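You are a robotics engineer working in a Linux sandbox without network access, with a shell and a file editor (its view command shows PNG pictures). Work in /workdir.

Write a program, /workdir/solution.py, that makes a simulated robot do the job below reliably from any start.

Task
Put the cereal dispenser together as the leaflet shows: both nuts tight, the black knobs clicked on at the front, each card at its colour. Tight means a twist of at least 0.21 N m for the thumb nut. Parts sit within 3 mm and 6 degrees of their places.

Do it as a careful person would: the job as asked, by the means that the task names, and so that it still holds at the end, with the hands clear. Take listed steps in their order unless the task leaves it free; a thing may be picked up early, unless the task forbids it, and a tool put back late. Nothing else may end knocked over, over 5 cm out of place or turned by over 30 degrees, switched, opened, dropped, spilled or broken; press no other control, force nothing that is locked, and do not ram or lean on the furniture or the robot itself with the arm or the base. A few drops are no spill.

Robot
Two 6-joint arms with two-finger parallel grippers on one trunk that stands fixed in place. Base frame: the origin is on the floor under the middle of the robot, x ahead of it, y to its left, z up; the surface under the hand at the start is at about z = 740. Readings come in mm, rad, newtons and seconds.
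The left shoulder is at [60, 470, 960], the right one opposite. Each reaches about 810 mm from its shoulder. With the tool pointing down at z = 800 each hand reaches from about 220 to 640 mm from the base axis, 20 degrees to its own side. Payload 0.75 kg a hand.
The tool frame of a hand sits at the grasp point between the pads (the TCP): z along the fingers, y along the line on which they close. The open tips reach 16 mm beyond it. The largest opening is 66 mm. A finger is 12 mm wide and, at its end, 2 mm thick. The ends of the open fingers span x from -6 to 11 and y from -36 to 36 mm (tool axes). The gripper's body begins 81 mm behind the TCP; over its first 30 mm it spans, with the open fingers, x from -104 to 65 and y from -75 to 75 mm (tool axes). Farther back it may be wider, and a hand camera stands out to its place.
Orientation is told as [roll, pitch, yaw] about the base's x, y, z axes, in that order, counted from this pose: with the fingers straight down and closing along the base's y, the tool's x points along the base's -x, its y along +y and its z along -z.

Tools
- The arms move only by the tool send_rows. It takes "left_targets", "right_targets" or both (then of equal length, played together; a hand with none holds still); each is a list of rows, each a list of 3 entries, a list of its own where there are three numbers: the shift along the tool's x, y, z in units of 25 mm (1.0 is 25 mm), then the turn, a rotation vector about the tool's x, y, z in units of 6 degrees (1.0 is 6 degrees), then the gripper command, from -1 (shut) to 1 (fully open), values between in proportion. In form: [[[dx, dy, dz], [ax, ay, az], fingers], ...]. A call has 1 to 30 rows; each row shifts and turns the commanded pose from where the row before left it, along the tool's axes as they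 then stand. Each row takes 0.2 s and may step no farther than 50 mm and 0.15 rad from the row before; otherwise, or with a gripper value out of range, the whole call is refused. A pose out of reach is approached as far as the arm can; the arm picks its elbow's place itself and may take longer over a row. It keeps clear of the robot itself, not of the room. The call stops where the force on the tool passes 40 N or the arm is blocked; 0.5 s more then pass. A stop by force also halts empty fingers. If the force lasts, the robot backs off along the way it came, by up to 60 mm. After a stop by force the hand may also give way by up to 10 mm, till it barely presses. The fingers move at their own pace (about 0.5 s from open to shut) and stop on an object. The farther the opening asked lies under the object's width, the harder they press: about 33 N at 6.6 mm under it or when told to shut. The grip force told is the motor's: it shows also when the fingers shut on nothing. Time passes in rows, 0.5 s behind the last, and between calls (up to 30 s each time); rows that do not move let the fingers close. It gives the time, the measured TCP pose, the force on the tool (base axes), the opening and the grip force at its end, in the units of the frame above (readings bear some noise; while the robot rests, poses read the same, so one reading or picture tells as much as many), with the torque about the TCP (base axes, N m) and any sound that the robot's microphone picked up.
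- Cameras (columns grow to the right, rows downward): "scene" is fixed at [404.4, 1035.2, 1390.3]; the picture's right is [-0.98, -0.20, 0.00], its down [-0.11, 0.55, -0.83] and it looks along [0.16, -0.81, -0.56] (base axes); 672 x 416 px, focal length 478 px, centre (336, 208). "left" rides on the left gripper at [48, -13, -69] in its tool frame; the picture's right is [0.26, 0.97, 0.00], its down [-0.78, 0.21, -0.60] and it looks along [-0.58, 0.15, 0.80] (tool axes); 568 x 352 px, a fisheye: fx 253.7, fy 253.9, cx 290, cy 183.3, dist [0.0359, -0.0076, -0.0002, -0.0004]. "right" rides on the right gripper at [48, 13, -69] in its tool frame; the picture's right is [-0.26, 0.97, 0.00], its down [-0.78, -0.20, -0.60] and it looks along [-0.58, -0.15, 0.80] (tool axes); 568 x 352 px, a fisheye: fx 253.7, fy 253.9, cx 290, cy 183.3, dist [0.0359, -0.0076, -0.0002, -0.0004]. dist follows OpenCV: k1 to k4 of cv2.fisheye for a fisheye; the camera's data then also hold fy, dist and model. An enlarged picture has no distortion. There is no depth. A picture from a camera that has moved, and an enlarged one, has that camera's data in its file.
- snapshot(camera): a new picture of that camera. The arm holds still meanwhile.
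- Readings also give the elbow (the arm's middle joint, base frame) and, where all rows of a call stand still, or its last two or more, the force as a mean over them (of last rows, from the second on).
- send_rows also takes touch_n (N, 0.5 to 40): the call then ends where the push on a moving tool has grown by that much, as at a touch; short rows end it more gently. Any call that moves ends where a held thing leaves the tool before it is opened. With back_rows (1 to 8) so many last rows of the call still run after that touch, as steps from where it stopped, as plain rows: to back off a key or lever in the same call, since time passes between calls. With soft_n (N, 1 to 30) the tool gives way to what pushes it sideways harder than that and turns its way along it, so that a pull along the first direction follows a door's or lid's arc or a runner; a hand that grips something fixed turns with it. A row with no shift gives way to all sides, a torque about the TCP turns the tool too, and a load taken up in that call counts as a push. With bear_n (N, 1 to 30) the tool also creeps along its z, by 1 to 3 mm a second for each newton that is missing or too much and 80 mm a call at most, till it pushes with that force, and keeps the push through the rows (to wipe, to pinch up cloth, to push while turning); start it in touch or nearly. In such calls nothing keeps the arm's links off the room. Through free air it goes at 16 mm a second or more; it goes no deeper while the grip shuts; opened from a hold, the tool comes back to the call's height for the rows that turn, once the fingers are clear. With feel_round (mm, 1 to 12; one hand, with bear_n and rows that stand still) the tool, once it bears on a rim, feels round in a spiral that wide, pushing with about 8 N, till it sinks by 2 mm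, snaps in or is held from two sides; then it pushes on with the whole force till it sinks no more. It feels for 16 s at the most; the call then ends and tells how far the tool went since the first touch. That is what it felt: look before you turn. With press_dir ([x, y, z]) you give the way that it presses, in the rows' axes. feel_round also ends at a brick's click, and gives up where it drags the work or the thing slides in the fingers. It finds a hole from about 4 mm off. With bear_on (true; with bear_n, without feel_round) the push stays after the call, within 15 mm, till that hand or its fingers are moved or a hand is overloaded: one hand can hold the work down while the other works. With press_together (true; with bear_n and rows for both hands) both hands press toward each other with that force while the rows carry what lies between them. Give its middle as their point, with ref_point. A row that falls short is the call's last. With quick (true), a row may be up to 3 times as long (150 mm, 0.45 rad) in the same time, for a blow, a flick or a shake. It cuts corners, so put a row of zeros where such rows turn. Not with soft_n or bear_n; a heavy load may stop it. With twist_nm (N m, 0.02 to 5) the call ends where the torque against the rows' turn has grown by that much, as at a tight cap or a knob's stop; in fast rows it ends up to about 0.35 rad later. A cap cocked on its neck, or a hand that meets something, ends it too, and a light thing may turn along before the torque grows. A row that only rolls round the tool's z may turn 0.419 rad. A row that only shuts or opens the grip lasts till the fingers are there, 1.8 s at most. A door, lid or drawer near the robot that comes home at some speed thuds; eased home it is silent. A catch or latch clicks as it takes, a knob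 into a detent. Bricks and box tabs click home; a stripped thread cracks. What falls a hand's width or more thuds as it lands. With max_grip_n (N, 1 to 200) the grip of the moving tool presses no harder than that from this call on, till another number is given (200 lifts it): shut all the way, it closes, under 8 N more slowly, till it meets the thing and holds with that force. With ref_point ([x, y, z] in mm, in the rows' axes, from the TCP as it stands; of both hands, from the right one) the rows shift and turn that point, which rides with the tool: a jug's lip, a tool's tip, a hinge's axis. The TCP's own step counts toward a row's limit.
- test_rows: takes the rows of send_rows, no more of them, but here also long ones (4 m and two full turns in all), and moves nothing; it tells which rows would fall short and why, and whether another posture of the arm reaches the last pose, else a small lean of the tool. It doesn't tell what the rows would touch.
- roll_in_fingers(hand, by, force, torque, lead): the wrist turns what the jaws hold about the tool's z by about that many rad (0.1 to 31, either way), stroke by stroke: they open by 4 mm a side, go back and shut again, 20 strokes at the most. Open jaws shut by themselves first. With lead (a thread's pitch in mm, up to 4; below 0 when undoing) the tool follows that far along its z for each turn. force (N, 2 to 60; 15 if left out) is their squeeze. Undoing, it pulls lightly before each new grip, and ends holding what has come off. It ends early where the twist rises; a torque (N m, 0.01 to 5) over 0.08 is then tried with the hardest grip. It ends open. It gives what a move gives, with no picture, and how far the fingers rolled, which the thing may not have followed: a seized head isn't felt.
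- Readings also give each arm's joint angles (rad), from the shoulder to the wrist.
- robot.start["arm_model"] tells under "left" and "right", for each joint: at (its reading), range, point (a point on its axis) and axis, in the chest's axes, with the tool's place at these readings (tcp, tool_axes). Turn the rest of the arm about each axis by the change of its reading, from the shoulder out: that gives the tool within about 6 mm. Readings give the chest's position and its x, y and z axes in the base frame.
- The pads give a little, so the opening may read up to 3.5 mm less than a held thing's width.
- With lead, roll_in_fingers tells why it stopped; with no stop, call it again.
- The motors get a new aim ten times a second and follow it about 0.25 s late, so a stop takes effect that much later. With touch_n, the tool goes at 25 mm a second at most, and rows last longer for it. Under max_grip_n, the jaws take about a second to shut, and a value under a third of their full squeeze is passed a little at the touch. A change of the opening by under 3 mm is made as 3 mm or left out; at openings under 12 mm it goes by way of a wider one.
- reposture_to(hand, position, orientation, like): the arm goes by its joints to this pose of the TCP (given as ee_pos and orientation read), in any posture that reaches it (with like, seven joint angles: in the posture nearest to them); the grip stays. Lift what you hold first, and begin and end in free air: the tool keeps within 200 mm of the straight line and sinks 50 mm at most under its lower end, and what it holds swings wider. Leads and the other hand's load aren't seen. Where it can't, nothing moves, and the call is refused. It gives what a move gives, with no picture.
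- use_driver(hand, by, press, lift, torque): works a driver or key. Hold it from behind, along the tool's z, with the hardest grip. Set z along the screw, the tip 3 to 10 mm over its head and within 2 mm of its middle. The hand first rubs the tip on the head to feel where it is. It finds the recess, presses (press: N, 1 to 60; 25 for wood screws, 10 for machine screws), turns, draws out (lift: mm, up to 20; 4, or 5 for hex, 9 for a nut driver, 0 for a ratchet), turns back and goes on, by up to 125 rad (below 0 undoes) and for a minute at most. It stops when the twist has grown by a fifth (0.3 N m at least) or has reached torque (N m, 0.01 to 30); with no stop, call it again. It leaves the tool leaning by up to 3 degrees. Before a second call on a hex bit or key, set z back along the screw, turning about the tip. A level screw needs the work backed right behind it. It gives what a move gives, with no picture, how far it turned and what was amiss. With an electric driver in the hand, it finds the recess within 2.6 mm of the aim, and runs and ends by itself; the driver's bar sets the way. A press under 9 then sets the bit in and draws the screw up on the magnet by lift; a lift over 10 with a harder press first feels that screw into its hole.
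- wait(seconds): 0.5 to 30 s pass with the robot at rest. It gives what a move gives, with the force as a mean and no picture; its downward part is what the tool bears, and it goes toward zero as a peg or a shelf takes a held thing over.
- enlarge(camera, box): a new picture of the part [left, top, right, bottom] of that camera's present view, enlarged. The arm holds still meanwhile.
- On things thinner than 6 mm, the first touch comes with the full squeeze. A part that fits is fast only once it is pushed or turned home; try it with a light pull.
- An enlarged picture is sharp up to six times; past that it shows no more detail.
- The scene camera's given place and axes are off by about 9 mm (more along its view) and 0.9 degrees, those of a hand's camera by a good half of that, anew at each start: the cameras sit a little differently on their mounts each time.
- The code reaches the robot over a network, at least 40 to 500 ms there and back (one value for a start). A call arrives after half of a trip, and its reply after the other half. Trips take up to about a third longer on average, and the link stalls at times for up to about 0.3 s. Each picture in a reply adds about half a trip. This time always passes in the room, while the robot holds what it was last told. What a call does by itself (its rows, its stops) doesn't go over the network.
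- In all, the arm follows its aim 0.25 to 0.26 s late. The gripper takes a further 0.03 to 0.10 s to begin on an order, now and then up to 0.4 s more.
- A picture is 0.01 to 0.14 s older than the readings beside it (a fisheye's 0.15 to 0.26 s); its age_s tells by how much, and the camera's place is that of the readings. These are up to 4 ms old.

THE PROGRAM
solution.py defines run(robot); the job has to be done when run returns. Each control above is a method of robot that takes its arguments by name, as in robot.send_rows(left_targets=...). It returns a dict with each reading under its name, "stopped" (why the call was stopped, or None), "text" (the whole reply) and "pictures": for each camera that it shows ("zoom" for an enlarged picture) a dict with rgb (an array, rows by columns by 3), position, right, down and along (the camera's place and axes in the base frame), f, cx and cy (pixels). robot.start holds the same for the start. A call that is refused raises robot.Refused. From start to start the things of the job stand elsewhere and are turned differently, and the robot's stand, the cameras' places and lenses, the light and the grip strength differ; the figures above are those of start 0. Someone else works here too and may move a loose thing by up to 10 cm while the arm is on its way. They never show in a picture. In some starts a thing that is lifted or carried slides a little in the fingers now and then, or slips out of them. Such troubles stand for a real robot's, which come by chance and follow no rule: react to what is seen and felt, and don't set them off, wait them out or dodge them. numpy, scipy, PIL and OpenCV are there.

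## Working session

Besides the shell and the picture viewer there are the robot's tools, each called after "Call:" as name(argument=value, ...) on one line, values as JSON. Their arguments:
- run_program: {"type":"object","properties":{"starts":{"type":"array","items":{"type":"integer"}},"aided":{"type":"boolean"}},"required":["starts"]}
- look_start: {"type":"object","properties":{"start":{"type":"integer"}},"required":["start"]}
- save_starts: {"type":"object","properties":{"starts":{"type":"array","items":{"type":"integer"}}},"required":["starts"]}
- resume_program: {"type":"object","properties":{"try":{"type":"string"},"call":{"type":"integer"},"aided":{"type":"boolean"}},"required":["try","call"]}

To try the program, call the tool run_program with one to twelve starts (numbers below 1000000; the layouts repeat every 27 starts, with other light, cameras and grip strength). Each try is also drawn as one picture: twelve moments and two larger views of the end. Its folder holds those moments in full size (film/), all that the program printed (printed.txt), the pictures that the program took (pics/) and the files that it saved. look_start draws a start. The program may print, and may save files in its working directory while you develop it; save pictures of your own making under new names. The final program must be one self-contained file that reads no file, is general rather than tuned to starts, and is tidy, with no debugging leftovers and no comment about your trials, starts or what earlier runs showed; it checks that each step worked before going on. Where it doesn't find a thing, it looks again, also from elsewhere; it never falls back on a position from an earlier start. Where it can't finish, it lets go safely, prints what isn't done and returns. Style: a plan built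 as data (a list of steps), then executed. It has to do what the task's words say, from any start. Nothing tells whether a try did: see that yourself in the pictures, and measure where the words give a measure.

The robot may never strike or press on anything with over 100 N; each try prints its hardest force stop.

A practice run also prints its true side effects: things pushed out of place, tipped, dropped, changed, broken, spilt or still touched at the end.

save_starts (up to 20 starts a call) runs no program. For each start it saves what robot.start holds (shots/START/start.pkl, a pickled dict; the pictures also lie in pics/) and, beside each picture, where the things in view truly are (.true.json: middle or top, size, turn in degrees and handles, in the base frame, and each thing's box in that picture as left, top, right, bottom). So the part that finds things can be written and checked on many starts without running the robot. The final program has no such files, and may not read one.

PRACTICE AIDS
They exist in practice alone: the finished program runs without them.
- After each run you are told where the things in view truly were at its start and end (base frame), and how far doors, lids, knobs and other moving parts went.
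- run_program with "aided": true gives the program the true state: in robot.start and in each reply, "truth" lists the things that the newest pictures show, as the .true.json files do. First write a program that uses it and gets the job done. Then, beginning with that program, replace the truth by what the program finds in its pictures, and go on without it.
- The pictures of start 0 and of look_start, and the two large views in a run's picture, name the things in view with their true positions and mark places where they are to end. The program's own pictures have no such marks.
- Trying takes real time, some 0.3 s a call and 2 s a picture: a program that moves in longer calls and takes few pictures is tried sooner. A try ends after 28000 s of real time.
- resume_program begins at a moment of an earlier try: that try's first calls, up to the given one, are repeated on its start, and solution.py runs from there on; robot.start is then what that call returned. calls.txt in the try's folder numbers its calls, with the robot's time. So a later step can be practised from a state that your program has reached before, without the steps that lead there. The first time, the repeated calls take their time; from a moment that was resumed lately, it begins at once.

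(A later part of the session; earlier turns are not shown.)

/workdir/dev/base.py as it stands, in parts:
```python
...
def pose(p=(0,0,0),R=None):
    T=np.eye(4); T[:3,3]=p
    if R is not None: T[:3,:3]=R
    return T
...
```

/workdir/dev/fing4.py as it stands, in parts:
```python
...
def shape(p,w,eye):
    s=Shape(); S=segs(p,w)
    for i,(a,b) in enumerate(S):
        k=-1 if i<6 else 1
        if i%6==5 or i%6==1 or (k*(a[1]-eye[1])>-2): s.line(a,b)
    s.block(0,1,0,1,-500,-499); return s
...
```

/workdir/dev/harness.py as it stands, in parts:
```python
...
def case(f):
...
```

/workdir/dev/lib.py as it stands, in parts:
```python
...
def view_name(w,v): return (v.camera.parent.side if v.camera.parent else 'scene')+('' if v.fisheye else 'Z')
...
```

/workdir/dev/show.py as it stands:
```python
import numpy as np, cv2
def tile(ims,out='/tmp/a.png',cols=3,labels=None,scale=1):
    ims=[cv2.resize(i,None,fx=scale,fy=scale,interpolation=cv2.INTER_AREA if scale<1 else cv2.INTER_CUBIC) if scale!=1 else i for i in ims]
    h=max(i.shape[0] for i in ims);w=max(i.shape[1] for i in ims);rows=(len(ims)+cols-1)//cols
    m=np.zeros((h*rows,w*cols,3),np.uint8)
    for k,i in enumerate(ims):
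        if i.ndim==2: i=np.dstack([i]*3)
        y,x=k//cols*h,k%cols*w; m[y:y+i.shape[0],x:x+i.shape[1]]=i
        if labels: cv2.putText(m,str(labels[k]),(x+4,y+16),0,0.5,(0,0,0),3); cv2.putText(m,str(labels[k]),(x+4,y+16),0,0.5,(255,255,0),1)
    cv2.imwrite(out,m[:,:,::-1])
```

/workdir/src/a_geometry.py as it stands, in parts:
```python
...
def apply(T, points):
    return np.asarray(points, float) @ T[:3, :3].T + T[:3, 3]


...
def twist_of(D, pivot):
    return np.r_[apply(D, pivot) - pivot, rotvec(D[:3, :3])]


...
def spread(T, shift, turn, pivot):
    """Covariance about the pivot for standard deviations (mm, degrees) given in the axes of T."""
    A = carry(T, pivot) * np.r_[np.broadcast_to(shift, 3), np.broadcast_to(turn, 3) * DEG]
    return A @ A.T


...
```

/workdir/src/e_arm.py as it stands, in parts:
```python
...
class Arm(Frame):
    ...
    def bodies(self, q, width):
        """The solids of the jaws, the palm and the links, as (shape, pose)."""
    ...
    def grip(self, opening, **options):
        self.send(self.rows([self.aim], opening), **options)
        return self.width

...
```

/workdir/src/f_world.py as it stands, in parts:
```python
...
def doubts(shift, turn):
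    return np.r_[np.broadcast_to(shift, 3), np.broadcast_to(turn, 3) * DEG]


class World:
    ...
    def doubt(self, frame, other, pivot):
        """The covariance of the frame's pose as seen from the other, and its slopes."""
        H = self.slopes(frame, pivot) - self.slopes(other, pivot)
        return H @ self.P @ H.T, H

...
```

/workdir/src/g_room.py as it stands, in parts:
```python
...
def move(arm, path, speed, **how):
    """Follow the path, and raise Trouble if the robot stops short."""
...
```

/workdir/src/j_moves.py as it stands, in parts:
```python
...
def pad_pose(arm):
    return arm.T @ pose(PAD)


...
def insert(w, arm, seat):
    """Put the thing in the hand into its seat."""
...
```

```bash
cd /workdir; cat dev/sl; echo; W=220 dev/sl 044_start71 640 730 1 | head -60; sed -n 1,132p src/a_geometry.py | grep -n "def spread" -A14
```

```text
#!/bin/bash
# sl DIR FROM TO [all]  : log lines with call numbers in [FROM, TO]
awk -v a=$2 -v b=$3 '{n=substr($1,2)+0; if(n>=a&&n<=b) print}' /workdir/runs/$1/log.txt | grep -v CREEP | if [ -z "$4" ]; then grep -v '\] \. '; else grep -vE "${X:-\. poise|\. twist}"; fi | sed -E 's/ +/ /g; s/\[ /[/g; s/np\.float64//g; s/array//g; s/ [0-9]+w\]/]/' | cut -c1-${W:-170}

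[640 1254s] sink -3.0 [1.17 -0.55 0.58 -0.29 -0.46 0.03] [-9.4 -9.8 3.8]
[642 1254s] . see stand all 0.69 0.65 [-0.1 0.4 0.4 0. 0. -0.1] right 0.92 0.92/16 [-0.4 0. 0. 0. 0. 0. ] leftZ 0.78 0.75/181 [-0.1 0. -0. 0. 0. -0. ]
[642 1254s] . see bridge all 0.79 0.77 [0.3 -0.1 0. 0. 0.4 0.1] right 0.89 0.89/29 [0.3 -0.1 -0.3 0. -0. 0. ] leftZ 0.81 0.80/239 [0.5 -0.3 -0.1 -0. 0.2 0.1]
[642 1254s] . see chute all 0.66 0.64 [-0.2 -0. -0. -0.3 0.1 -0. ] right 0.66 0.62/390 [-0. -0. 0. -0.1 0. 0. ] leftZ 0.67 0.64/285 [-0.1 -0.2 -0.1 -0.1 0.1 -0. ]
[642 1254s] in hand chute [0.7 0. 1.3 -0. 0. -0.2] [0.73 0.78 0.62]
[642 1254s] check fit chute [0.98 -0.27 0.53 -0.28 -0.16 0.07]
[647 1260s] . see stand all 0.57 0.54 [-0.5 0.3 0.4 0. 0.2 0.2] rightZ 0.84 0.82/85 [-0.9 -0.5 -0.1 -0.1 0.1 0.2] sceneZ 0.73 0.72/128 [-0.4 0.2 -0.1 -0. 0. 0.2] leftZ 0.80 0.76/174 [0.1 -0.1 0.1 0. -0.1 -0.1]
[647 1260s] . see bridge all 0.74 0.72 [0.3 0.1 0.3 0.1 0.3 -0. ] rightZ 0.79 0.78/160 [0.4 0.2 0. 0.1 0. -0. ] sceneZ 0.77 0.69/303 [0.2 0.1 0. 0. 0. 0. ] leftZ 0.83 0.79/234 [0.6 -0.1 0.1 0. 0.2 -0. ]
[647 1260s] . see chute all 0.63 0.61 [0.4 0.4 0.1 0.1 -0. -0.1] rightZ 0.69 0.66/410 [0.1 -0.3 0. -0.5 0. -0. ] sceneZ 0.54 0.42/145 [0.3 0.5 -0. 0.1 -0.3 -0.3] leftZ 0.69 0.67/391 [-0.1 0.1 0.3 0.3 0.3 0. ]
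[647 1260s] placed chute [0.06 -0.47 0.13 -0.02 0.3 -0.17] 0.62
[647 1260s] STEP 12 second chute in the bridge
[647 1260s] ways chute 364 (0.9, 'left', 10, ([453., 66.])) None
[649 1267s] . steady stand 0.57 129 [-0.1 -0.4 -0.3 0. -0. 0. ]
[649 1267s] . steady wheel 0.51 165 [0.6 -2. -0.3 0.3 -0.2 -0.1]
[649 1267s] . steady knob 0.76 40 [-0.1 -0.7 0.2 -0.2 -0.1 -0. ]
[651 1267s] . see chute all 0.60 0.58 [0. -0.2 0.1 0.3 0.6 -0.4] leftZ 0.71 0.69/430 [0.5 -0.1 0.1 0.3 -0. -0. ] sceneZ 0.64 0.62/252 [-1. -0.1 -0.1 -0.3 0.4 0.3]
[651 1267s] . way round chute [0.65 0.11]
[657 1280s] gripped chute left tilt 10 miss 1.4 width 57.0 of 58 27.6
[660 1283s] . see chute all 0.21 0.19 [0.6 2.5 -6.4 6.9 -2. 0.5] left 0.24 0.21/431 [0.1 3.2 -5.4 4.4 2.1 -1.2] sceneZ 0.32 0.09/173 [-0.1 -5.5 0.2 -0. 0.8 0.4]
[660 1283s] in hand chute [-0. 0. -0. -0. 0. -0.] [0.17]
[666 1301s] . see stand all 0.51 0.48 [0.3 0.2 0.7 0.1 0.1 -0. ] left 0.58 0.44/14 [-0.1 0.1 -0. 0. 0. 0. ] sceneZ 0.79 0.78/91 [0.2 0.3 -0. 0. 0. -0. ] rightZ 0.79 0.74/158 [0.5 0.1 0.5 -0. -0.1 0.1]
[666 1301s] . see bridge all 0.67 0.47 [0.2 -0.2 0.2 -0. 0.1 -0.1] left 0.55 0.37/96 [0.3 -0.1 -0.2 0. -0. -0.1] sceneZ 0.77 0.62/106 [0.2 -0. 0. 0. 0. -0. ] rightZ 0.68 0.56/221 [0.3 -0. 0.1 0. 0. -0. ]
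[666 1301s] . see chute all 0.19 0.14 [-0.1 0.2 -1.6 -0.8 1.6 -0.2] left 0.21 0.14/460 [-4.2 -0.3 -0.5 -0.7 4.8 -0.4] sceneZ 0.00 0.00/0 [0. 0. 0. 0. 0. 0.] rightZ 0.24 0.11/365 [0.3 0.7 -1.5 0.4 -0.2 0. ]
[666 1301s] in hand chute [-0. 0. -0. -0. 0. -0.] [0.71 0.52 0.12]
[666 1301s] check fit chute [-1.3 2.71 43.49 0.51 0.28 0.74]
[669 1305s] . see stand all 0.58 0.56 [0.3 0.4 -0.3 0. 0. 0.1] left 0.55 0.37/18 [-0.3 -0.1 -0. -0. 0. 0.1] rightZ 0.81 0.77/179 [-0.1 -0. -0.1 -0. -0. 0. ]
[669 1305s] . see bridge all 0.61 0.58 [0.3 -0.1 0. 0. 0.1 -0.1] left 0.45 0.43/107 [0.4 0.2 -0.3 0. 0. -0. ] rightZ 0.71 0.59/190 [0.2 -0.1 0.1 0. 0. -0.1]
[669 1305s] . see chute all 0.20 0.16 [0.1 0.1 -0.7 -0.8 0.6 -0.2] left 0.27 0.16/446 [-4.5 -0.1 -3.4 0.6 -0.7 -0.2] rightZ 0.23 0.12/369 [0.1 0.4 -0.9 -0.4 -0.3 0.1]
[669 1305s] in hand chute [-0. 0. -0. -0. 0. -0.] [0.69 0.52 0.14]
[669 1305s] check fit chute [-0.06 0.43 30.67 0.27 -0.02 -0.14]
[674 1315s] poised [0. 0.] 0.3 [0.84 0.86 30.96 0.17 -0.02 0.15]
[675 1317s] lowered [0.11 0.58 23.73 -0.25 0.64 0.12] [-11. 11.3 3.3]
[676 1318s] lowered [0.11 0.58 23.73 -0.25 0.64 0.12] [-11. 13.3 2.6]
[679 1324s] poised [-0.44 0.41] 0.4 [0.21 0.89 30.37 0.36 -0.12 -0.03]
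[680 1325s] lowered [-0.33 0.36 23.32 0. 0.38 0.01] [2.6 -4. 10.2]
[681 1327s] lowered [-0.33 0.45 23.32 0.01 0.37 0.01] [-2.9 2.4 8.3]
[688 1338s] poised [0.07 -0.85] 0.4 [0.42 -0.39 28.79 -0.07 -0.24 -0.03]
[689 1340s] lowered [-0.26 0.07 23.24 -0.18 -0.01 -0.06] [0.6 -0.4 8.7]
[690 1341s] lowered [-0.33 -0.08 23.22 -0.25 0.07 -0.04] [-11.4 12.8 1.8]
[693 1343s] . see stand all 0.58 0.57 [0.2 0.2 -0.2 0. -0. 0. ] left 0.56 0.39/18 [-0.4 -0.3 0. -0. 0. 0.1] rightZ 0.81 0.78/180 [-0.1 -0.1 -0.1 -0. -0. 0. ]
[693 1343s] . see bridge all 0.63 0.60 [0.1 0.1 0.2 -0.1 -0. -0.1] left 0.53 0.51/94 [0.2 0.1 -0.5 0. 0. 0. ] rightZ 0.72 0.70/182 [0.1 0.3 0.1 -0. -0. -0.1]
[693 1343s] . see chute all 0.21 0.17 [0.1 -0.1 -0.2 -0.9 0.4 -0.1] left 0.24 0.11/463 [-5.8 -0.5 2.4 -0.9 -1.8 -0.3] rightZ 0.26 0.11/346 [0.3 0.4 -5.6 0.5 -0.5 0.1]
[693 1343s] in hand chute [-0. 0. -0. -0. 0. -0.] [0.7 0.61 0.11]
[693 1343s] check fit chute [0.27 0.39 27.59 0.21 -0.41 -0.09]
[694 1346s] poised [0.63 0.82] 0.4 [0.67 1.08 26.9 0.33 -0.55 0. ]
[695 1348s] lowered [0.51 0.9 23.4 0.11 -0.34 0.12] [-9.2 9.6 4.4]
[696 1349s] lowered [0.89 1.4 23.37 0.12 -0.35 0.14] [-14.2 15.4 3.4]
[703 1360s] poised [-1.18 -0.21] 0.6 [-0.48 1.09 33.25 0.32 -0.18 0.03]
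[704 1362s] lowered [-0.35 -0.44 23.32 -0.44 0.33 0.01] [-12.1 12.9 3.2]
[705 1364s] lowered [-0.16 -0.22 23.25 -0.41 0.31 0. ] [-13.3 14.6 2.7]
[712 1375s] poised [1.13 -0.72] 1.0 [0.69 -0.1 27.74 -0.41 0.02 0.12]
[713 1376s] lowered [0.48 -0.08 23.22 -0.55 0.24 0.08] [-12.9 14.4 2.6]
[714 1378s] lowered [0.48 -0.08 23.22 -0.55 0.24 0.08] [-11.5 14.7 2.6]
[717 1380s] . see stand all 0.58 0.54 [0.3 0.2 -0.4 0. -0. 0.1] left 0.54 0.38/19 [-0.5 -0.2 0. -0. 0. 0.1] rightZ 0.79 0.75/180 [-0.2 -0.3 -0.1 -0. -0. 0. ]
[717 1380s] . see bridge all 0.62 0.51 [0. 0.4 0.3 -0.1 -0.1 -0.1] left 0.43 0.41/108 [0.2 0.3 -0.4 0.1 0. 0. ] rightZ 0.74 0.47/213 [0. 0.6 0.2 -0.1 -0.1 -0.1]
[717 1380s] . see chute all 0.20 0.15 [0. -0.2 0.2 -1. 0. -0.1] left 0.25 0.12/465 [-5.9 -0.9 3. -1. -1.8 -0.1] rightZ 0.27 0.13/326 [0. -0.2 -7.4 -1.5 0.9 -0. ]
[717 1380s] in hand chute [-0. 0. -0. -0. 0. -0.] [0.68 0.44 0.12]
[717 1380s] check fit chute [0.75 0.95 28.27 -0.27 -0.25 0.17]
[723 1391s] poised [-0.38 1.42] 0.7 [0.75 1.84 27.52 0.18 0.01 -0.02]
[724 1393s] lowered [0.24 1.31 23.42 -0.07 0.32 0.06] [-8.1 9.4 3.4]
107:def spread(T, shift, turn, pivot):
108-    """Covariance about the pivot for standard deviations (mm, degrees) given in the axes of T."""
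109-    A = carry(T, pivot) * np.r_[np.broadcast_to(shift, 3), np.broadcast_to(turn, 3) * DEG]
110-    return A @ A.T
111-
112-
113-def blend(A, B, share):
114-    D = inv(A) @ B
115-    return A @ pose(D[:3, 3] * share, rot(rotvec(D[:3, :3]) * share))
116-
117-
118-def apart(A, B):
119-    return norm(A[:3, 3] - B[:3, 3]), norm(rotvec(A[:3, :3].T @ B[:3, :3]))
120-
121-
```

```bash
cd /workdir; grep -n "^PAD\|^def \|^class \|^[A-Z_, ]* = " src/e_arm.py src/a_geometry.py | head -90; cat dev/post.py; cat dev/lib.py
```

```text
src/e_arm.py:5:DOWN = np.diag([-1.0, 1.0, -1.0])
src/e_arm.py:6:UPPER_ARM, FOREARM, WRIST = np.array([59.55, 0.0, 300.0]), 300.0, 199.7
src/e_arm.py:7:LOWEST = np.array([-2.0, -1.6, 0.39, -3.01, 0.16, -3.01])
src/e_arm.py:8:HIGHEST = np.array([2.0, 1.215, 2.95, 3.01, 2.18, 3.01])
src/e_arm.py:9:SPARE = np.array([0.0, 0.01, 0.11, 0.06, 0.05, 0.06])       # what plans leave of that range for corrections
src/e_arm.py:10:WIDE = 66.0
src/e_arm.py:13:STRAY = np.array([0.7, 1.0, 1.0, 2.0, 2.0, 2.0]) * 1e-3
src/e_arm.py:14:SCATTER = np.array([0.9, 0.0, 4.5, 1.5, 2.5, 1.5]) * 1e-3     # of the joints about their aims
src/e_arm.py:15:ARM_DOUBT = np.r_[np.array([1, 1, 1, 3.5, 3.5, 3.5]) * DEG, [2.0] * 3, [0.3 * DEG] * 3,
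src/e_arm.py:19:def aimed(yaw, tilt=0.0):
src/e_arm.py:24:def finger_point(side, width, x, z, out=0.0):
src/e_arm.py:28:def finger_edges(width):
src/e_arm.py:41:def jaws_shape(width):
src/e_arm.py:52:def palm_shape(sign):
src/e_arm.py:62:def link_shapes():
src/e_arm.py:72:LINKS = link_shapes()
src/e_arm.py:75:class Frame:
src/e_arm.py:93:class Arm(Frame):
src/e_arm.py:124:        J = np.cross(axes, T[:3, 3] - np.array(points))
src/e_arm.py:146:        R = rolled @ ry(q[4]) @ rz(self.sign * q[5])
src/e_arm.py:160:        T = self.base @ T @ self.tip
src/e_arm.py:171:        T = inv(self.base) @ T @ inv(self.tip)
src/e_arm.py:179:        M = (rz(turn) @ ry(lean + bend)).T @ T[:3, :3]
src/e_arm.py:210:                T = blend(start, end, k / count)
src/e_arm.py:211:                D = inv(self.command) @ T
src/a_geometry.py:18:TABLE = 740.0
src/a_geometry.py:19:DEG = math.pi / 180
src/a_geometry.py:20:UP = np.array([0.0, 0.0, 1.0])
src/a_geometry.py:24:def rx(a):
src/a_geometry.py:29:def ry(a):
src/a_geometry.py:34:def rz(a):
src/a_geometry.py:39:def rot(vector):
src/a_geometry.py:43:def rotvec(R):
src/a_geometry.py:47:def pose(p=(0, 0, 0), R=None):
src/a_geometry.py:48:    T = np.eye(4)
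src/a_geometry.py:55:def inv(T):
src/a_geometry.py:59:def apply(T, points):
src/a_geometry.py:63:def shifted(T, by):
src/a_geometry.py:67:def on_table(x, y, yaw):
src/a_geometry.py:71:def yaw_of(T):
src/a_geometry.py:75:def wrap(a, period=2 * math.pi):
src/a_geometry.py:79:def unit(v):
src/a_geometry.py:83:def angle_between(a, b):
src/a_geometry.py:87:def skew(v):
src/a_geometry.py:91:def motion(twist, pivot):
src/a_geometry.py:93:    R = rot(twist[3:])
src/a_geometry.py:97:def twist_of(D, pivot):
src/a_geometry.py:101:def carry(T, pivot):
src/a_geometry.py:103:    R = T[:3, :3]
src/a_geometry.py:107:def spread(T, shift, turn, pivot):
src/a_geometry.py:109:    A = carry(T, pivot) * np.r_[np.broadcast_to(shift, 3), np.broadcast_to(turn, 3) * DEG]
src/a_geometry.py:113:def blend(A, B, share):
src/a_geometry.py:114:    D = inv(A) @ B
src/a_geometry.py:118:def apart(A, B):
src/a_geometry.py:122:def spots(count, spacing=0.6):
src/a_geometry.py:127:def gap(a, b):
import sys; sys.path.insert(0,'/workdir/dev')
from harness import *
for d in sys.argv[1:]:
  d=glob.glob(f'/workdir/runs/{d}*')[0]; last=None
  for l in open(d+'/log.txt'):
    m=re.match(r'\[(\d+) .*\] posture (\d):.*?@\[ *(\S+)\. +(\S+)\.\]',l)
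    if m:
        w,things,V=case(f'{d}/case_{int(m[1]):04d}.pkl'); print(m[1],things[0].kind.name,end=' '); t0=time.time()
        postures_seen(w,things[0],V,np.array([float(m[3]),float(m[4]),750]))
import os,glob,sys,pickle,time,json
os.environ['OPENBLAS_NUM_THREADS']='1'
for _f in sorted(glob.glob('/workdir/src/[a-z]_*.py')):
    exec(compile(open(_f).read(),_f,'exec'))
from show import tile
np.set_printoptions(precision=2,suppress=True,linewidth=160)
def overlay(view,bodies,others=(),col=(0,255,0),im=None,most=2500,up=1):
    if im is None: im=cv2.resize(view.rgb,None,fx=up,fy=up,interpolation=cv2.INTER_CUBIC) if up>1 else view.rgb.copy()
    p,_=view.edge_points(bodies,others,most)
    if len(p):
        for u in np.rint((view.project(p)+.5)*up-.5).astype(int):
            if 0<=u[1]<im.shape[0] and 0<=u[0]<im.shape[1]: im[u[1],u[0]]=col
    return im
DEV={'robot':None,'log':None,'t0':time.time(),'pic':0}
def note(*a,level=1):
    r=DEV['robot']; line=(f'[{r.n} {r.t:.0f}s {time.time()-DEV["t0"]:.0f}w] ' if r else '')+('. ' if level>1 else '')+' '.join(map(str,a))
    if DEV['log']: DEV['log'].write(line+'\n')
    elif level<=DEV.get('level',1): print(line)
def view_name(w,v): return (v.camera.parent.side if v.camera.parent else 'scene')+('' if v.fisheye else 'Z')
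def dump_views(w,views,name=None):
    if not DEV['log']: return
    ims=[]
    for v in views:
        if v is None: continue
        w.recall(v); im=(255*(v.rgb/255.)**.75).astype(np.uint8)
        for t in w.things: overlay(v,[t.body],w.bodies([t]),(255,0,255) if t.parent in w.arms else (0,255,0),im,most=500)
        ims.append(im if im.shape[1]<700 else cv2.resize(im,(672,416),interpolation=cv2.INTER_AREA))
    if ims: tile(ims,f'v{DEV["robot"].n:04d}_{name or "survey"}.jpg',4 if len(ims)>6 else 3)
def keep_case(w,things,views):
    if DEV.get('case'): DEV['case'](w,things,views)
```

```bash
cd /workdir; cat > dev/slid.py <<'EOF'
import sys; sys.path.insert(0,'/workdir/dev')
from harness import *
for d,n in [('044_start71',660),('044_start71',666),('044_start71',717),('044_start73',700),('044_start73',706),('044_start73',742),('044_start81',1264),('044_start76',1113)]:
    w,things,V=case(f'/workdir/runs/{d}/case_{n:04d}.pkl'); t=things[-1]; arm=t.parent
    pivot=t.middle; radius=t.kind.shape.radius; floor=doubts(0.8,0.8/radius/DEG)
    print(d,n,t.kind.name,'tilt',t.grip.tilt,[view_name(w,v) for v in V])
    def fa(more,T0=np.eye(4),**e):
        cov=1.5*w.doubt(t,t.parent,pivot)[0]+np.diag(floor**2)+more
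        t0=time.time(); f=fit(V,[(t.kind.shape,T0@t.T)],pivot,cov,w.bodies([t]),most=400,**e)
        loc=inv(arm.T)@f.move@T0@t.T
        print('   ',round(f.match,2),round(f.firm,2),(twist_of(loc@t.grip.pose,PAD)*F).round(1),'world',(twist_of(f.move@T0,apply(arm.T,PAD))*F).round(1),round(time.time()-t0,2))
    fa(0)
    fa(spread(pad_pose(arm),(8,0.3,12),(1,10,1),pivot),starts=64)
    for dz in (8,16,24): fa(spread(pad_pose(arm),(3,0.3,4),(1,8,1),pivot),pose((0,0,-dz)),starts=32)
EOF
python3 dev/slid.py
```

```text
044_start71 660 chute tilt 10 ['left', 'sceneZ']
    0.21 0.16 [ 0.4 -0.1  4.5 -2.1  8.   0.1] world [-0.1 -0.3 -4.5  7.7 -2.8  0.2] 0.07
    0.61 0.59 [ 4.2  0.1 23.2  0.3  0.3 -0.1] world [  0.    0.1 -23.6   0.3   0.2   0. ] 0.09
    0.62 0.59 [ 4.2  0.1 23.2  0.3  0.3 -0.1] world [  0.    0.1 -23.5   0.3   0.2   0. ] 0.05
    0.62 0.59 [ 4.2  0.1 23.2  0.3  0.3 -0.1] world [  0.    0.1 -23.6   0.3   0.2   0. ] 0.06
    0.62 0.59 [ 4.2  0.1 23.2  0.3  0.3 -0.1] world [  0.    0.1 -23.6   0.3   0.2   0. ] 0.06
044_start71 666 chute tilt 10 ['left', 'sceneZ', 'rightZ']
    0.21 0.16 [0.7 0.2 3.4 0.8 0.1 0. ] world [-0.1  0.2 -3.5 -0.8  0.1 -0.2] 0.07
    0.62 0.57 [ 4.4 -0.1 22.5  0.5  0.6  0. ] world [ -0.1  -0.  -22.9  -0.5   0.6  -0.1] 0.11
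    0.61 0.57 [ 4.4 -0.1 22.4  0.5  0.6  0. ] world [ -0.1  -0.  -22.9  -0.5   0.6  -0.1] 0.08
    0.61 0.57 [ 4.4 -0.1 22.5  0.5  0.6  0. ] world [ -0.1  -0.  -22.9  -0.5   0.6  -0.1] 0.08
    0.61 0.57 [ 4.4 -0.1 22.5  0.5  0.6  0. ] world [ -0.1  -0.  -22.9  -0.5   0.6  -0.1] 0.08
044_start71 717 chute tilt 10 ['left', 'rightZ']
    0.2 0.15 [-0.1  0.1 -0.3  0.6  0.  -0.1] world [ 0.1  0.1  0.3 -0.6  0.1 -0. ] 0.07
    0.66 0.65 [ 4.2 -0.1 22.7  0.3  0.4 -0. ] world [ -0.2  -0.2 -23.   -0.3   0.4  -0. ] 0.1
    0.66 0.65 [ 4.2 -0.1 22.6  0.3  0.4 -0. ] world [ -0.2  -0.2 -23.   -0.3   0.4  -0. ] 0.07
    0.66 0.65 [ 4.2 -0.1 22.7  0.3  0.4 -0. ] world [ -0.2  -0.2 -23.   -0.3   0.4  -0. ] 0.07
    0.66 0.65 [ 4.2 -0.1 22.7  0.3  0.4 -0. ] world [ -0.2  -0.2 -23.   -0.3   0.4  -0. ] 0.07
044_start73 700 chute tilt 10 ['left', 'sceneZ']
    0.2 0.1 [-0.4  1.2 -1.   2.5 -0.7 -0.7] world [ 1.2  0.3  1.1 -1.6  2.2  0.3] 0.05
    0.66 0.65 [ 6.3 -0.1 22.8 -0.  -0.4 -0.5] world [ -1.    2.  -23.5  -0.4  -0.1   0.5] 0.08
    0.67 0.65 [ 6.3 -0.1 22.8  0.  -0.4 -0.5] world [ -1.1   2.  -23.5  -0.4  -0.    0.5] 0.05
    0.66 0.65 [ 6.3 -0.1 22.8 -0.  -0.4 -0.5] world [ -1.    2.  -23.5  -0.4  -0.1   0.5] 0.05
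    0.66 0.65 [ 6.3 -0.1 22.8  0.  -0.4 -0.5] world [ -1.    2.  -23.5  -0.4  -0.1   0.5] 0.05
044_start73 706 chute tilt 10 ['leftZ', 'sceneZ', 'rightZ']
    0.2 0.17 [ 1.9 -0.3 -0.5 -2.4 -0.5 -0.3] world [-1.9  0.3  1.7 -0.6  0.3  0.3] 0.06
    0.64 0.62 [ 6.1 -0.1 23.2 -0.2 -0.2 -0.7] world [ -1.5  -0.8 -22.4  -2.9   0.6   0.2] 0.11
    0.63 0.6 [ 6.2 -0.1 23.2 -0.2 -0.2 -0.7] world [ -1.5  -0.8 -22.4  -2.9   0.6   0.2] 0.08
    0.63 0.6 [ 6.2 -0.1 23.2 -0.2 -0.1 -0.7] world [ -1.5  -0.8 -22.4  -2.9   0.7   0.2] 0.07
    0.63 0.6 [ 6.2 -0.1 23.2 -0.2 -0.1 -0.7] world [ -1.5  -0.8 -22.4  -2.9   0.7   0.2] 0.07
044_start73 742 chute tilt 10 ['left', 'rightZ']
    0.19 0.1 [ 3.  -0.3  3.2 -3.3 -3.   0.1] world [-2.5  0.2 -2.   0.2 -2.2  0.1] 0.06
    0.61 0.58 [ 5.9  0.3 22.4 -1.  -1.7 -0.2] world [ -2.5   0.1 -21.5  -2.   -0.9   0. ] 0.1
    0.61 0.59 [ 5.9  0.3 22.4 -1.1 -1.7 -0.2] world [ -2.5   0.1 -21.5  -2.   -0.9   0. ] 0.07
    0.61 0.58 [ 5.9  0.3 22.4 -1.1 -1.7 -0.2] world [ -2.5   0.1 -21.5  -2.   -0.9   0. ] 0.07
    0.61 0.58 [ 5.9  0.3 22.4 -1.1 -1.7 -0.2] world [ -2.5   0.1 -21.5  -2.   -0.9   0. ] 0.07
044_start81 1264 wheel tilt 10 ['left', 'sceneZ', 'rightZ']
    0.13 0.09 [-3.   0.4  1.8  4.6 -1.  -0. ] world [ 2.1  0.6 -0.8 -0.  -1.  -0.9] 0.09
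    0.19 0.12 [20.9 -0.7  3.9  5.2  3.  -1.9] world [-21.    0.2  -7.   -0.9   2.9   1. ] 0.17
    0.2 0.15 [ 9.6 -1.4 13.   5.6  1.  -0.6] world [ -8.3  -0.1 -14.1  -1.2   1.   -0.5] 0.1
    0.23 0.17 [ 9.5 -2.8 18.2  4.8  0.1 -1.1] world [ -7.3  -1.2 -19.3  -0.4   0.1   0.1] 0.1
    0.21 0.16 [ 6.5 -3.  19.1  4.8  1.4 -0.6] world [ -4.2  -1.4 -19.7  -0.4   1.4  -0.3] 0.09
044_start76 1113 hopper tilt 10 ['left', 'rightZ']
    0.14 0.12 [ 1.1 -1.2  1.1 -3.4 -5.3  0.4] world [-0.  -0.9  2.4  0.3 -5.9  0.5] 0.07
    0.36 0.28 [ 2.7  0.6 13.2 -4.4  0.2  0.9] world [  0.9   0.1 -10.    1.1  -0.4  -0.1] 0.11
    0.36 0.28 [ 2.7  0.6 13.2 -4.4  0.2  0.9] world [  0.9   0.1 -10.    1.1  -0.4  -0. ] 0.08
    0.36 0.27 [ 2.8  0.8 13.3 -4.4  0.2  0.6] world [  0.8   0.3 -10.1   1.1  -0.4   0.3] 0.08
    0.34 0.27 [ 3.   0.9 13.4 -4.4  0.2  0.2] world [  0.7   0.4 -10.2   1.   -0.3   0.6] 0.08
```

```bash
cd /workdir; W=200 dev/sl 044_start81 1235 1420 | head -80
```

```text
[1241 1978s] poised [-0.44 0.41] 0.5 [-0.16 0.19 52.43 0.27 -0. 0.07]
[1242 1979s] lowered [-0.72 0.03 42.56 -0.44 0. 0.25] [-11. 12.8 0.3]
[1243 1981s] sink 35.6 [-1.79 -0.9 41.7 0.35 0. 0.34] [15.8 -17.9 8.6]
[1244 1983s] sink 34.7 [-3.23 0.9 34.92 0.32 0. 0.82] [0.7 -2.4 12.4]
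[1245 1984s] sink 27.9 [-3.51 0.11 33.44 0.35 0. 0.68] [4.5 -5. 19.2]
[1246 1986s] sink 26.4 [-3.01 -0.78 32.88 0.82 0. 0.49] [-2.2 0.9 20.1]
[1253 1997s] poised [0.07 -0.85] 0.3 [0.34 -0.69 53.88 0.53 -0. 0.17]
[1254 1998s] lowered [0.73 0.22 39.79 -0.13 0. 0.14] [1.2 -0.6 5. ]
[1255 2000s] sink 32.8 [-1.1 -1.17 38.11 0.26 -0. 0.16] [15.6 -18.7 6.9]
[1256 2002s] sink 31.1 [2.08 2.83 39.26 0.98 -0. -0.66] [-14. 17.5 3.8]
[1257 2004s] sink 32.3 [-1.15 -5.65 26.65 -0.23 0. -0.39] [2.8 -6.2 14.8]
[1258 2006s] sink 19.6 [-4.61 -3.85 19.44 -0.67 0. -0.16] [-10.2 8. 13.5]
[1259 2007s] sink 12.4 [-1.39 -0.55 20.96 0.32 0. -0.82] [-15.7 18.3 12.5]
[1260 2009s] sink 14.0 [-3.37 -1.33 19.49 0.54 0. -0.63] [1.7 -5.6 22.8]
[1264 2012s] in hand wheel [-1. -0.1 0.5 4.4 0.1 -0.9] [0.55 0.33 0.1 ]
[1264 2012s] check fit wheel [-1.8 1.36 51.73 0.43 -0. 0.05]
[1269 2021s] poised [0.63 0.82] 0.3 [0.47 0.86 54.31 0.72 -0. -0.01]
[1270 2022s] lowered [-0.47 2.98 46.96 0.62 -0. 0.08] [0.4 -0.2 10.9]
[1271 2024s] lowered [-0.39 4.05 44.94 0.66 -0. 0.09] [3.7 -4.7 11.4]
[1272 2025s] sink 37.9 [-1.19 5.11 43.34 1.11 -0. 0.27] [4.7 -4.1 14.2]
[1273 2027s] sink 36.3 [0.53 5.85 43.41 0.89 -0. -0.07] [-12.2 18.5 2. ]
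[1274 2029s] sink 36.4 [-1.06 6.26 42.29 1.45 -0. 0.32] [15.5 -15.3 22.8]
[1278 2036s] poised [-1.18 -0.21] 0.2 [-1.24 -0.09 53.07 -0.05 -0. -0.11]
[1279 2037s] lowered [-2.47 -0.68 38.66 -1.23 0. -0.08] [-3.6 3.6 1.5]
[1280 2039s] sink 31.7 [-3.84 -2.91 37.78 0.07 -0. 0.09] [14.7 -17. 9.1]
[1281 2041s] sink 30.8 [1.4 -0.31 39.09 0.9 -0. -0.33] [-13.5 15.5 6.7]
[1286 2049s] poised [1.13 -0.72] 0.4 [1.43 -0.7 53.44 0.35 -0. -0.17]
[1287 2051s] lowered [1.55 -0.62 40.91 -0.44 0. -0.16] [-14.6 17.7 -0.8]
[1288 2052s] sink 33.9 [0.2 -1.69 40.57 0.29 -0. 0.33] [15.7 -18.8 7.7]
[1289 2054s] sink 33.6 [-0.72 -0.73 39.57 0.78 -0. 0.55] [-2.9 2.5 13.7]
[1293 2057s] in hand wheel [-1. -0.2 0.5 4.4 0.1 -0.9] [0.59 0.58 0.17]
[1293 2057s] check fit wheel [2.09 2.36 53.6 0.42 -0. 0.3 ]
[1298 2065s] poised [-0.38 1.42] 0.4 [0.2 1.75 56.64 0.32 -0. 0.1 ]
[1299 2067s] lowered [1.42 2.15 40.49 -0.55 0. -0.08] [11.2 -13.9 13.8]
[1300 2069s] sink 33.5 [-0.92 0.61 39.53 0.43 -0. 0.21] [15.7 -18.9 7.3]
[1301 2071s] sink 32.5 [4.12 2.17 39.58 1.18 -0. -0.15] [-4.7 7.3 8.1]
[1308 2082s] poised [-0.73 -1.41] 0.5 [-0.36 -1.21 46.63 0.02 0. -0.02]
[1309 2084s] lowered [-0.52 -1.44 40.11 -0.41 0. -0.03] [-3.3 2.6 2.7]
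[1310 2086s] sink 33.1 [-1.68 -2.54 39.45 0.49 -0. -0.14] [15.3 -19.5 6.2]
[1311 2088s] sink 32.5 [1.52 -0.89 39.09 0.78 -0. -0.27] [-10.7 12.2 3.6]
[1318 2099s] poised [1.59 0.58] 0.6 [2.21 0.51 52.45 0.08 -0. -0.03]
[1319 2100s] lowered [1.31 0.44 40.64 -0.69 0. 0.01] [-1.9 2.4 2.9]
[1320 2102s] sink 33.6 [-1.02 -1.64 39.31 0.16 -0. 0.24] [16. -19.5 5.6]
[1321 2104s] sink 32.3 [2.22 -0.34 39.27 0.68 -0. -0.26] [-12.8 13.3 3.7]
[1325 2107s] in hand wheel [-1. -0.2 0.4 4.4 0.1 -0.9] [0.58 0.6 0.22]
[1325 2107s] check fit wheel [3.55 0.9 53.47 0.3 -0. -0.37]
[1331 2117s] poised [-1.66 0.69] 2.0 [-0.53 2.29 53.31 0.58 -0. 0.06]
[1332 2119s] lowered [-0.96 1.79 42.72 -0.17 0. 0.04] [3. -2. 4.6]
[1333 2120s] sink 35.7 [-2.72 -0.45 38.72 -0.1 0. 0.13] [17.5 -19.5 6. ]
[1334 2122s] sink 31.7 [-2.49 -0.3 37.99 0.48 -0. 0.19] [8.7 -11.3 19.1]
[1335 2124s] sink 31.0 [-0.26 1.7 38.62 0.68 -0. -0.27] [-14.4 15.6 3.6]
[1342 2135s] poised [0.8 -1.72] 1.3 [0.3 -0.72 54.63 0.88 -0. -0.3 ]
[1343 2136s] lowered [-1.18 -2.09 42.61 -0.06 0. -0.34] [3.1 -3.3 4.8]
[1344 2138s] sink 35.6 [-2.72 -3.36 37.59 0.06 0. -0.15] [16.5 -20.4 4.4]
[1345 2139s] sink 30.6 [-0.12 -0.59 38.15 0.36 -0. 0.13] [-15.3 17.7 -0.2]
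[1346 2141s] sink 31.2 [-2.32 -1.66 36.75 0.81 -0. 0.08] [5.4 -7.3 17.1]
[1353 2152s] poised [0.59 1.9 ] 1.5 [-0.3 2.79 55.36 1.07 -0. -0.04]
[1354 2154s] lowered [-0.14 2.91 42.02 0.33 0. -0.11] [2.8 -2.9 5.5]
[1355 2155s] sink 35.0 [-1.46 1.41 38.54 0.25 -0. 0.09] [16.7 -19.6 5.4]
[1356 2157s] sink 31.5 [1.89 3.52 39.55 0.81 -0. -0.07] [-12.9 16. 3.1]
[1357 2159s] sink 32.5 [-0.94 1.84 38.36 0.74 -0. -0.09] [3.3 -0.8 14.4]
[1361 2161s] in hand wheel [-3.8 -0.1 -8. 5.4 -14.3 0.9] [0.58 0.59 0.21]
[1361 2161s] check fit wheel [1.26 10.01 60.69 14.58 -0. -2.62]
[1361 2161s] TROUBLE second wheel in its chute a pose is out of reach
[1363 2166s] ways wheel 1 (1.1, 'left', 10, ([437., 60.])) ((2.4), 'left', 10, ([480., 256.]))
[1365 2170s] in hand wheel [-3.8 -0.1 -8. 5.4 -14.3 0.9] [0.16]
[1371 2178s] ways wheel 11 ((1.6), 'left', 20, ([437., 60.])) None
[1382 2195s] gripped wheel left tilt 20 miss 2.4 width 23.6 of 24.6 33.3
[1384 2197s] in hand wheel [-1.5 0.2 -0.1 -2.9 -0.5 1. ] [0.57]
[1388 2202s] in hand wheel [-1.5 0. -0.2 -3.3 0.1 1.1] [0.53 0.66 0.61]
[1388 2202s] check fit wheel [-4.69 2. 68.4 -0.45 0. 0.92]
[1392 2205s] in hand wheel [-1.4 -0. -0.2 -3.4 0.1 1. ] [0.55 0.62 0.6 ]
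[1392 2205s] check fit wheel [-2.91 0.25 51.95 -0.18 0. 0.19]
[1398 2216s] poised [0. 0.] 0.8 [0.81 0.58 52.05 -0.22 -0. 0.01]
[1399 2217s] lowered [0.05 0.29 38.1 -1.14 0. 0.04] [-5. 5.7 1.9]
[1400 2219s] sink 31.1 [-2.1 -0.26 32.99 0.18 0. 0.17] [13. -15.6 2.4]
[1401 2220s] sink 26.0 [-1.72 -1.92 18.85 -0.5 0. 0.22] [0. 0.1 3.7]
[1402 2222s] sink 11.9 [-2.57 -2.3 5.19 -0.68 0. 0.05] [1.5 -3.4 4.3]
[1405 2222s] in hand wheel [-1.4 -0. -0.4 -3.5 -0.3 1.2] [0.53 0.24 0.46]
[1405 2222s] check fit wheel [-2.57 -2.17 4.96 -0.39 0. -0.16]
```

```bash
cd /workdir; W=200 dev/sl 044_start81 1195 1240 | head -40; ls runs/044_start81 | grep -E "v12[0-6]"
```

```text
[1197 1908s] placed wheel [-0.01 1.34 -0.28 0.1 -0. -0.36] 0.54
[1197 1908s] STEP 14 second wheel in its chute
[1197 1908s] ways wheel 15 (1.3, 'left', 10, ([437., 61.])) None
[1208 1930s] gripped wheel left tilt 10 miss 1.6 width 23.6 of 24.6 33.2
[1210 1932s] in hand wheel [-1.1 0. 0.1 1.4 -0.3 -0.5] [0.5]
[1215 1940s] in hand wheel [-1. -0.1 0.7 4.1 -0. -1. ] [0.54 0.66 0.59]
[1215 1940s] check fit wheel [-3.81 0.88 65.29 -0.32 -0. 1.22]
[1219 1944s] in hand wheel [-1. -0.1 0.8 4.1 0. -1. ] [0.56 0.6 0.6 ]
[1219 1944s] check fit wheel [2.84 5.74 50.34 0.22 -0. -0.32]
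[1223 1948s] in hand wheel [-1. -0.2 0.6 4.4 0.1 -0.9] [0.56 0.63 0.61]
[1223 1948s] check fit wheel [-0.75 1.13 55.29 0.21 0. 0.42]
[1229 1958s] poised [0. 0.] 1.3 [0.53 1.44 56.35 -0.04 -0. -0.02]
[1230 1959s] lowered [-0.02 4.54 43.13 -0.41 0. 0.2 ] [-13.5 16.8 -0.1]
[1231 1961s] sink 36.1 [-0.33 0.27 42.61 0.37 -0. 0.09] [15.7 -18.8 7.7]
[1232 1963s] sink 35.6 [1.15 8.98 40.9 1.18 -0. 0.5 ] [-1.4 -0.1 12. ]
[1233 1965s] sink 33.9 [-1.34 3.08 39.95 0.69 -0. 0.09] [16.9 -19. 6.4]
[1234 1967s] sink 33.0 [1.98 6.1 40.23 1.28 -0. 0.04] [-16.3 18.2 5.3]
v1201_wheel.jpg
v1210_wheel.jpg
v1215_stand.jpg
v1219_stand.jpg
v1223_stand.jpg
v1264_stand.jpg
```

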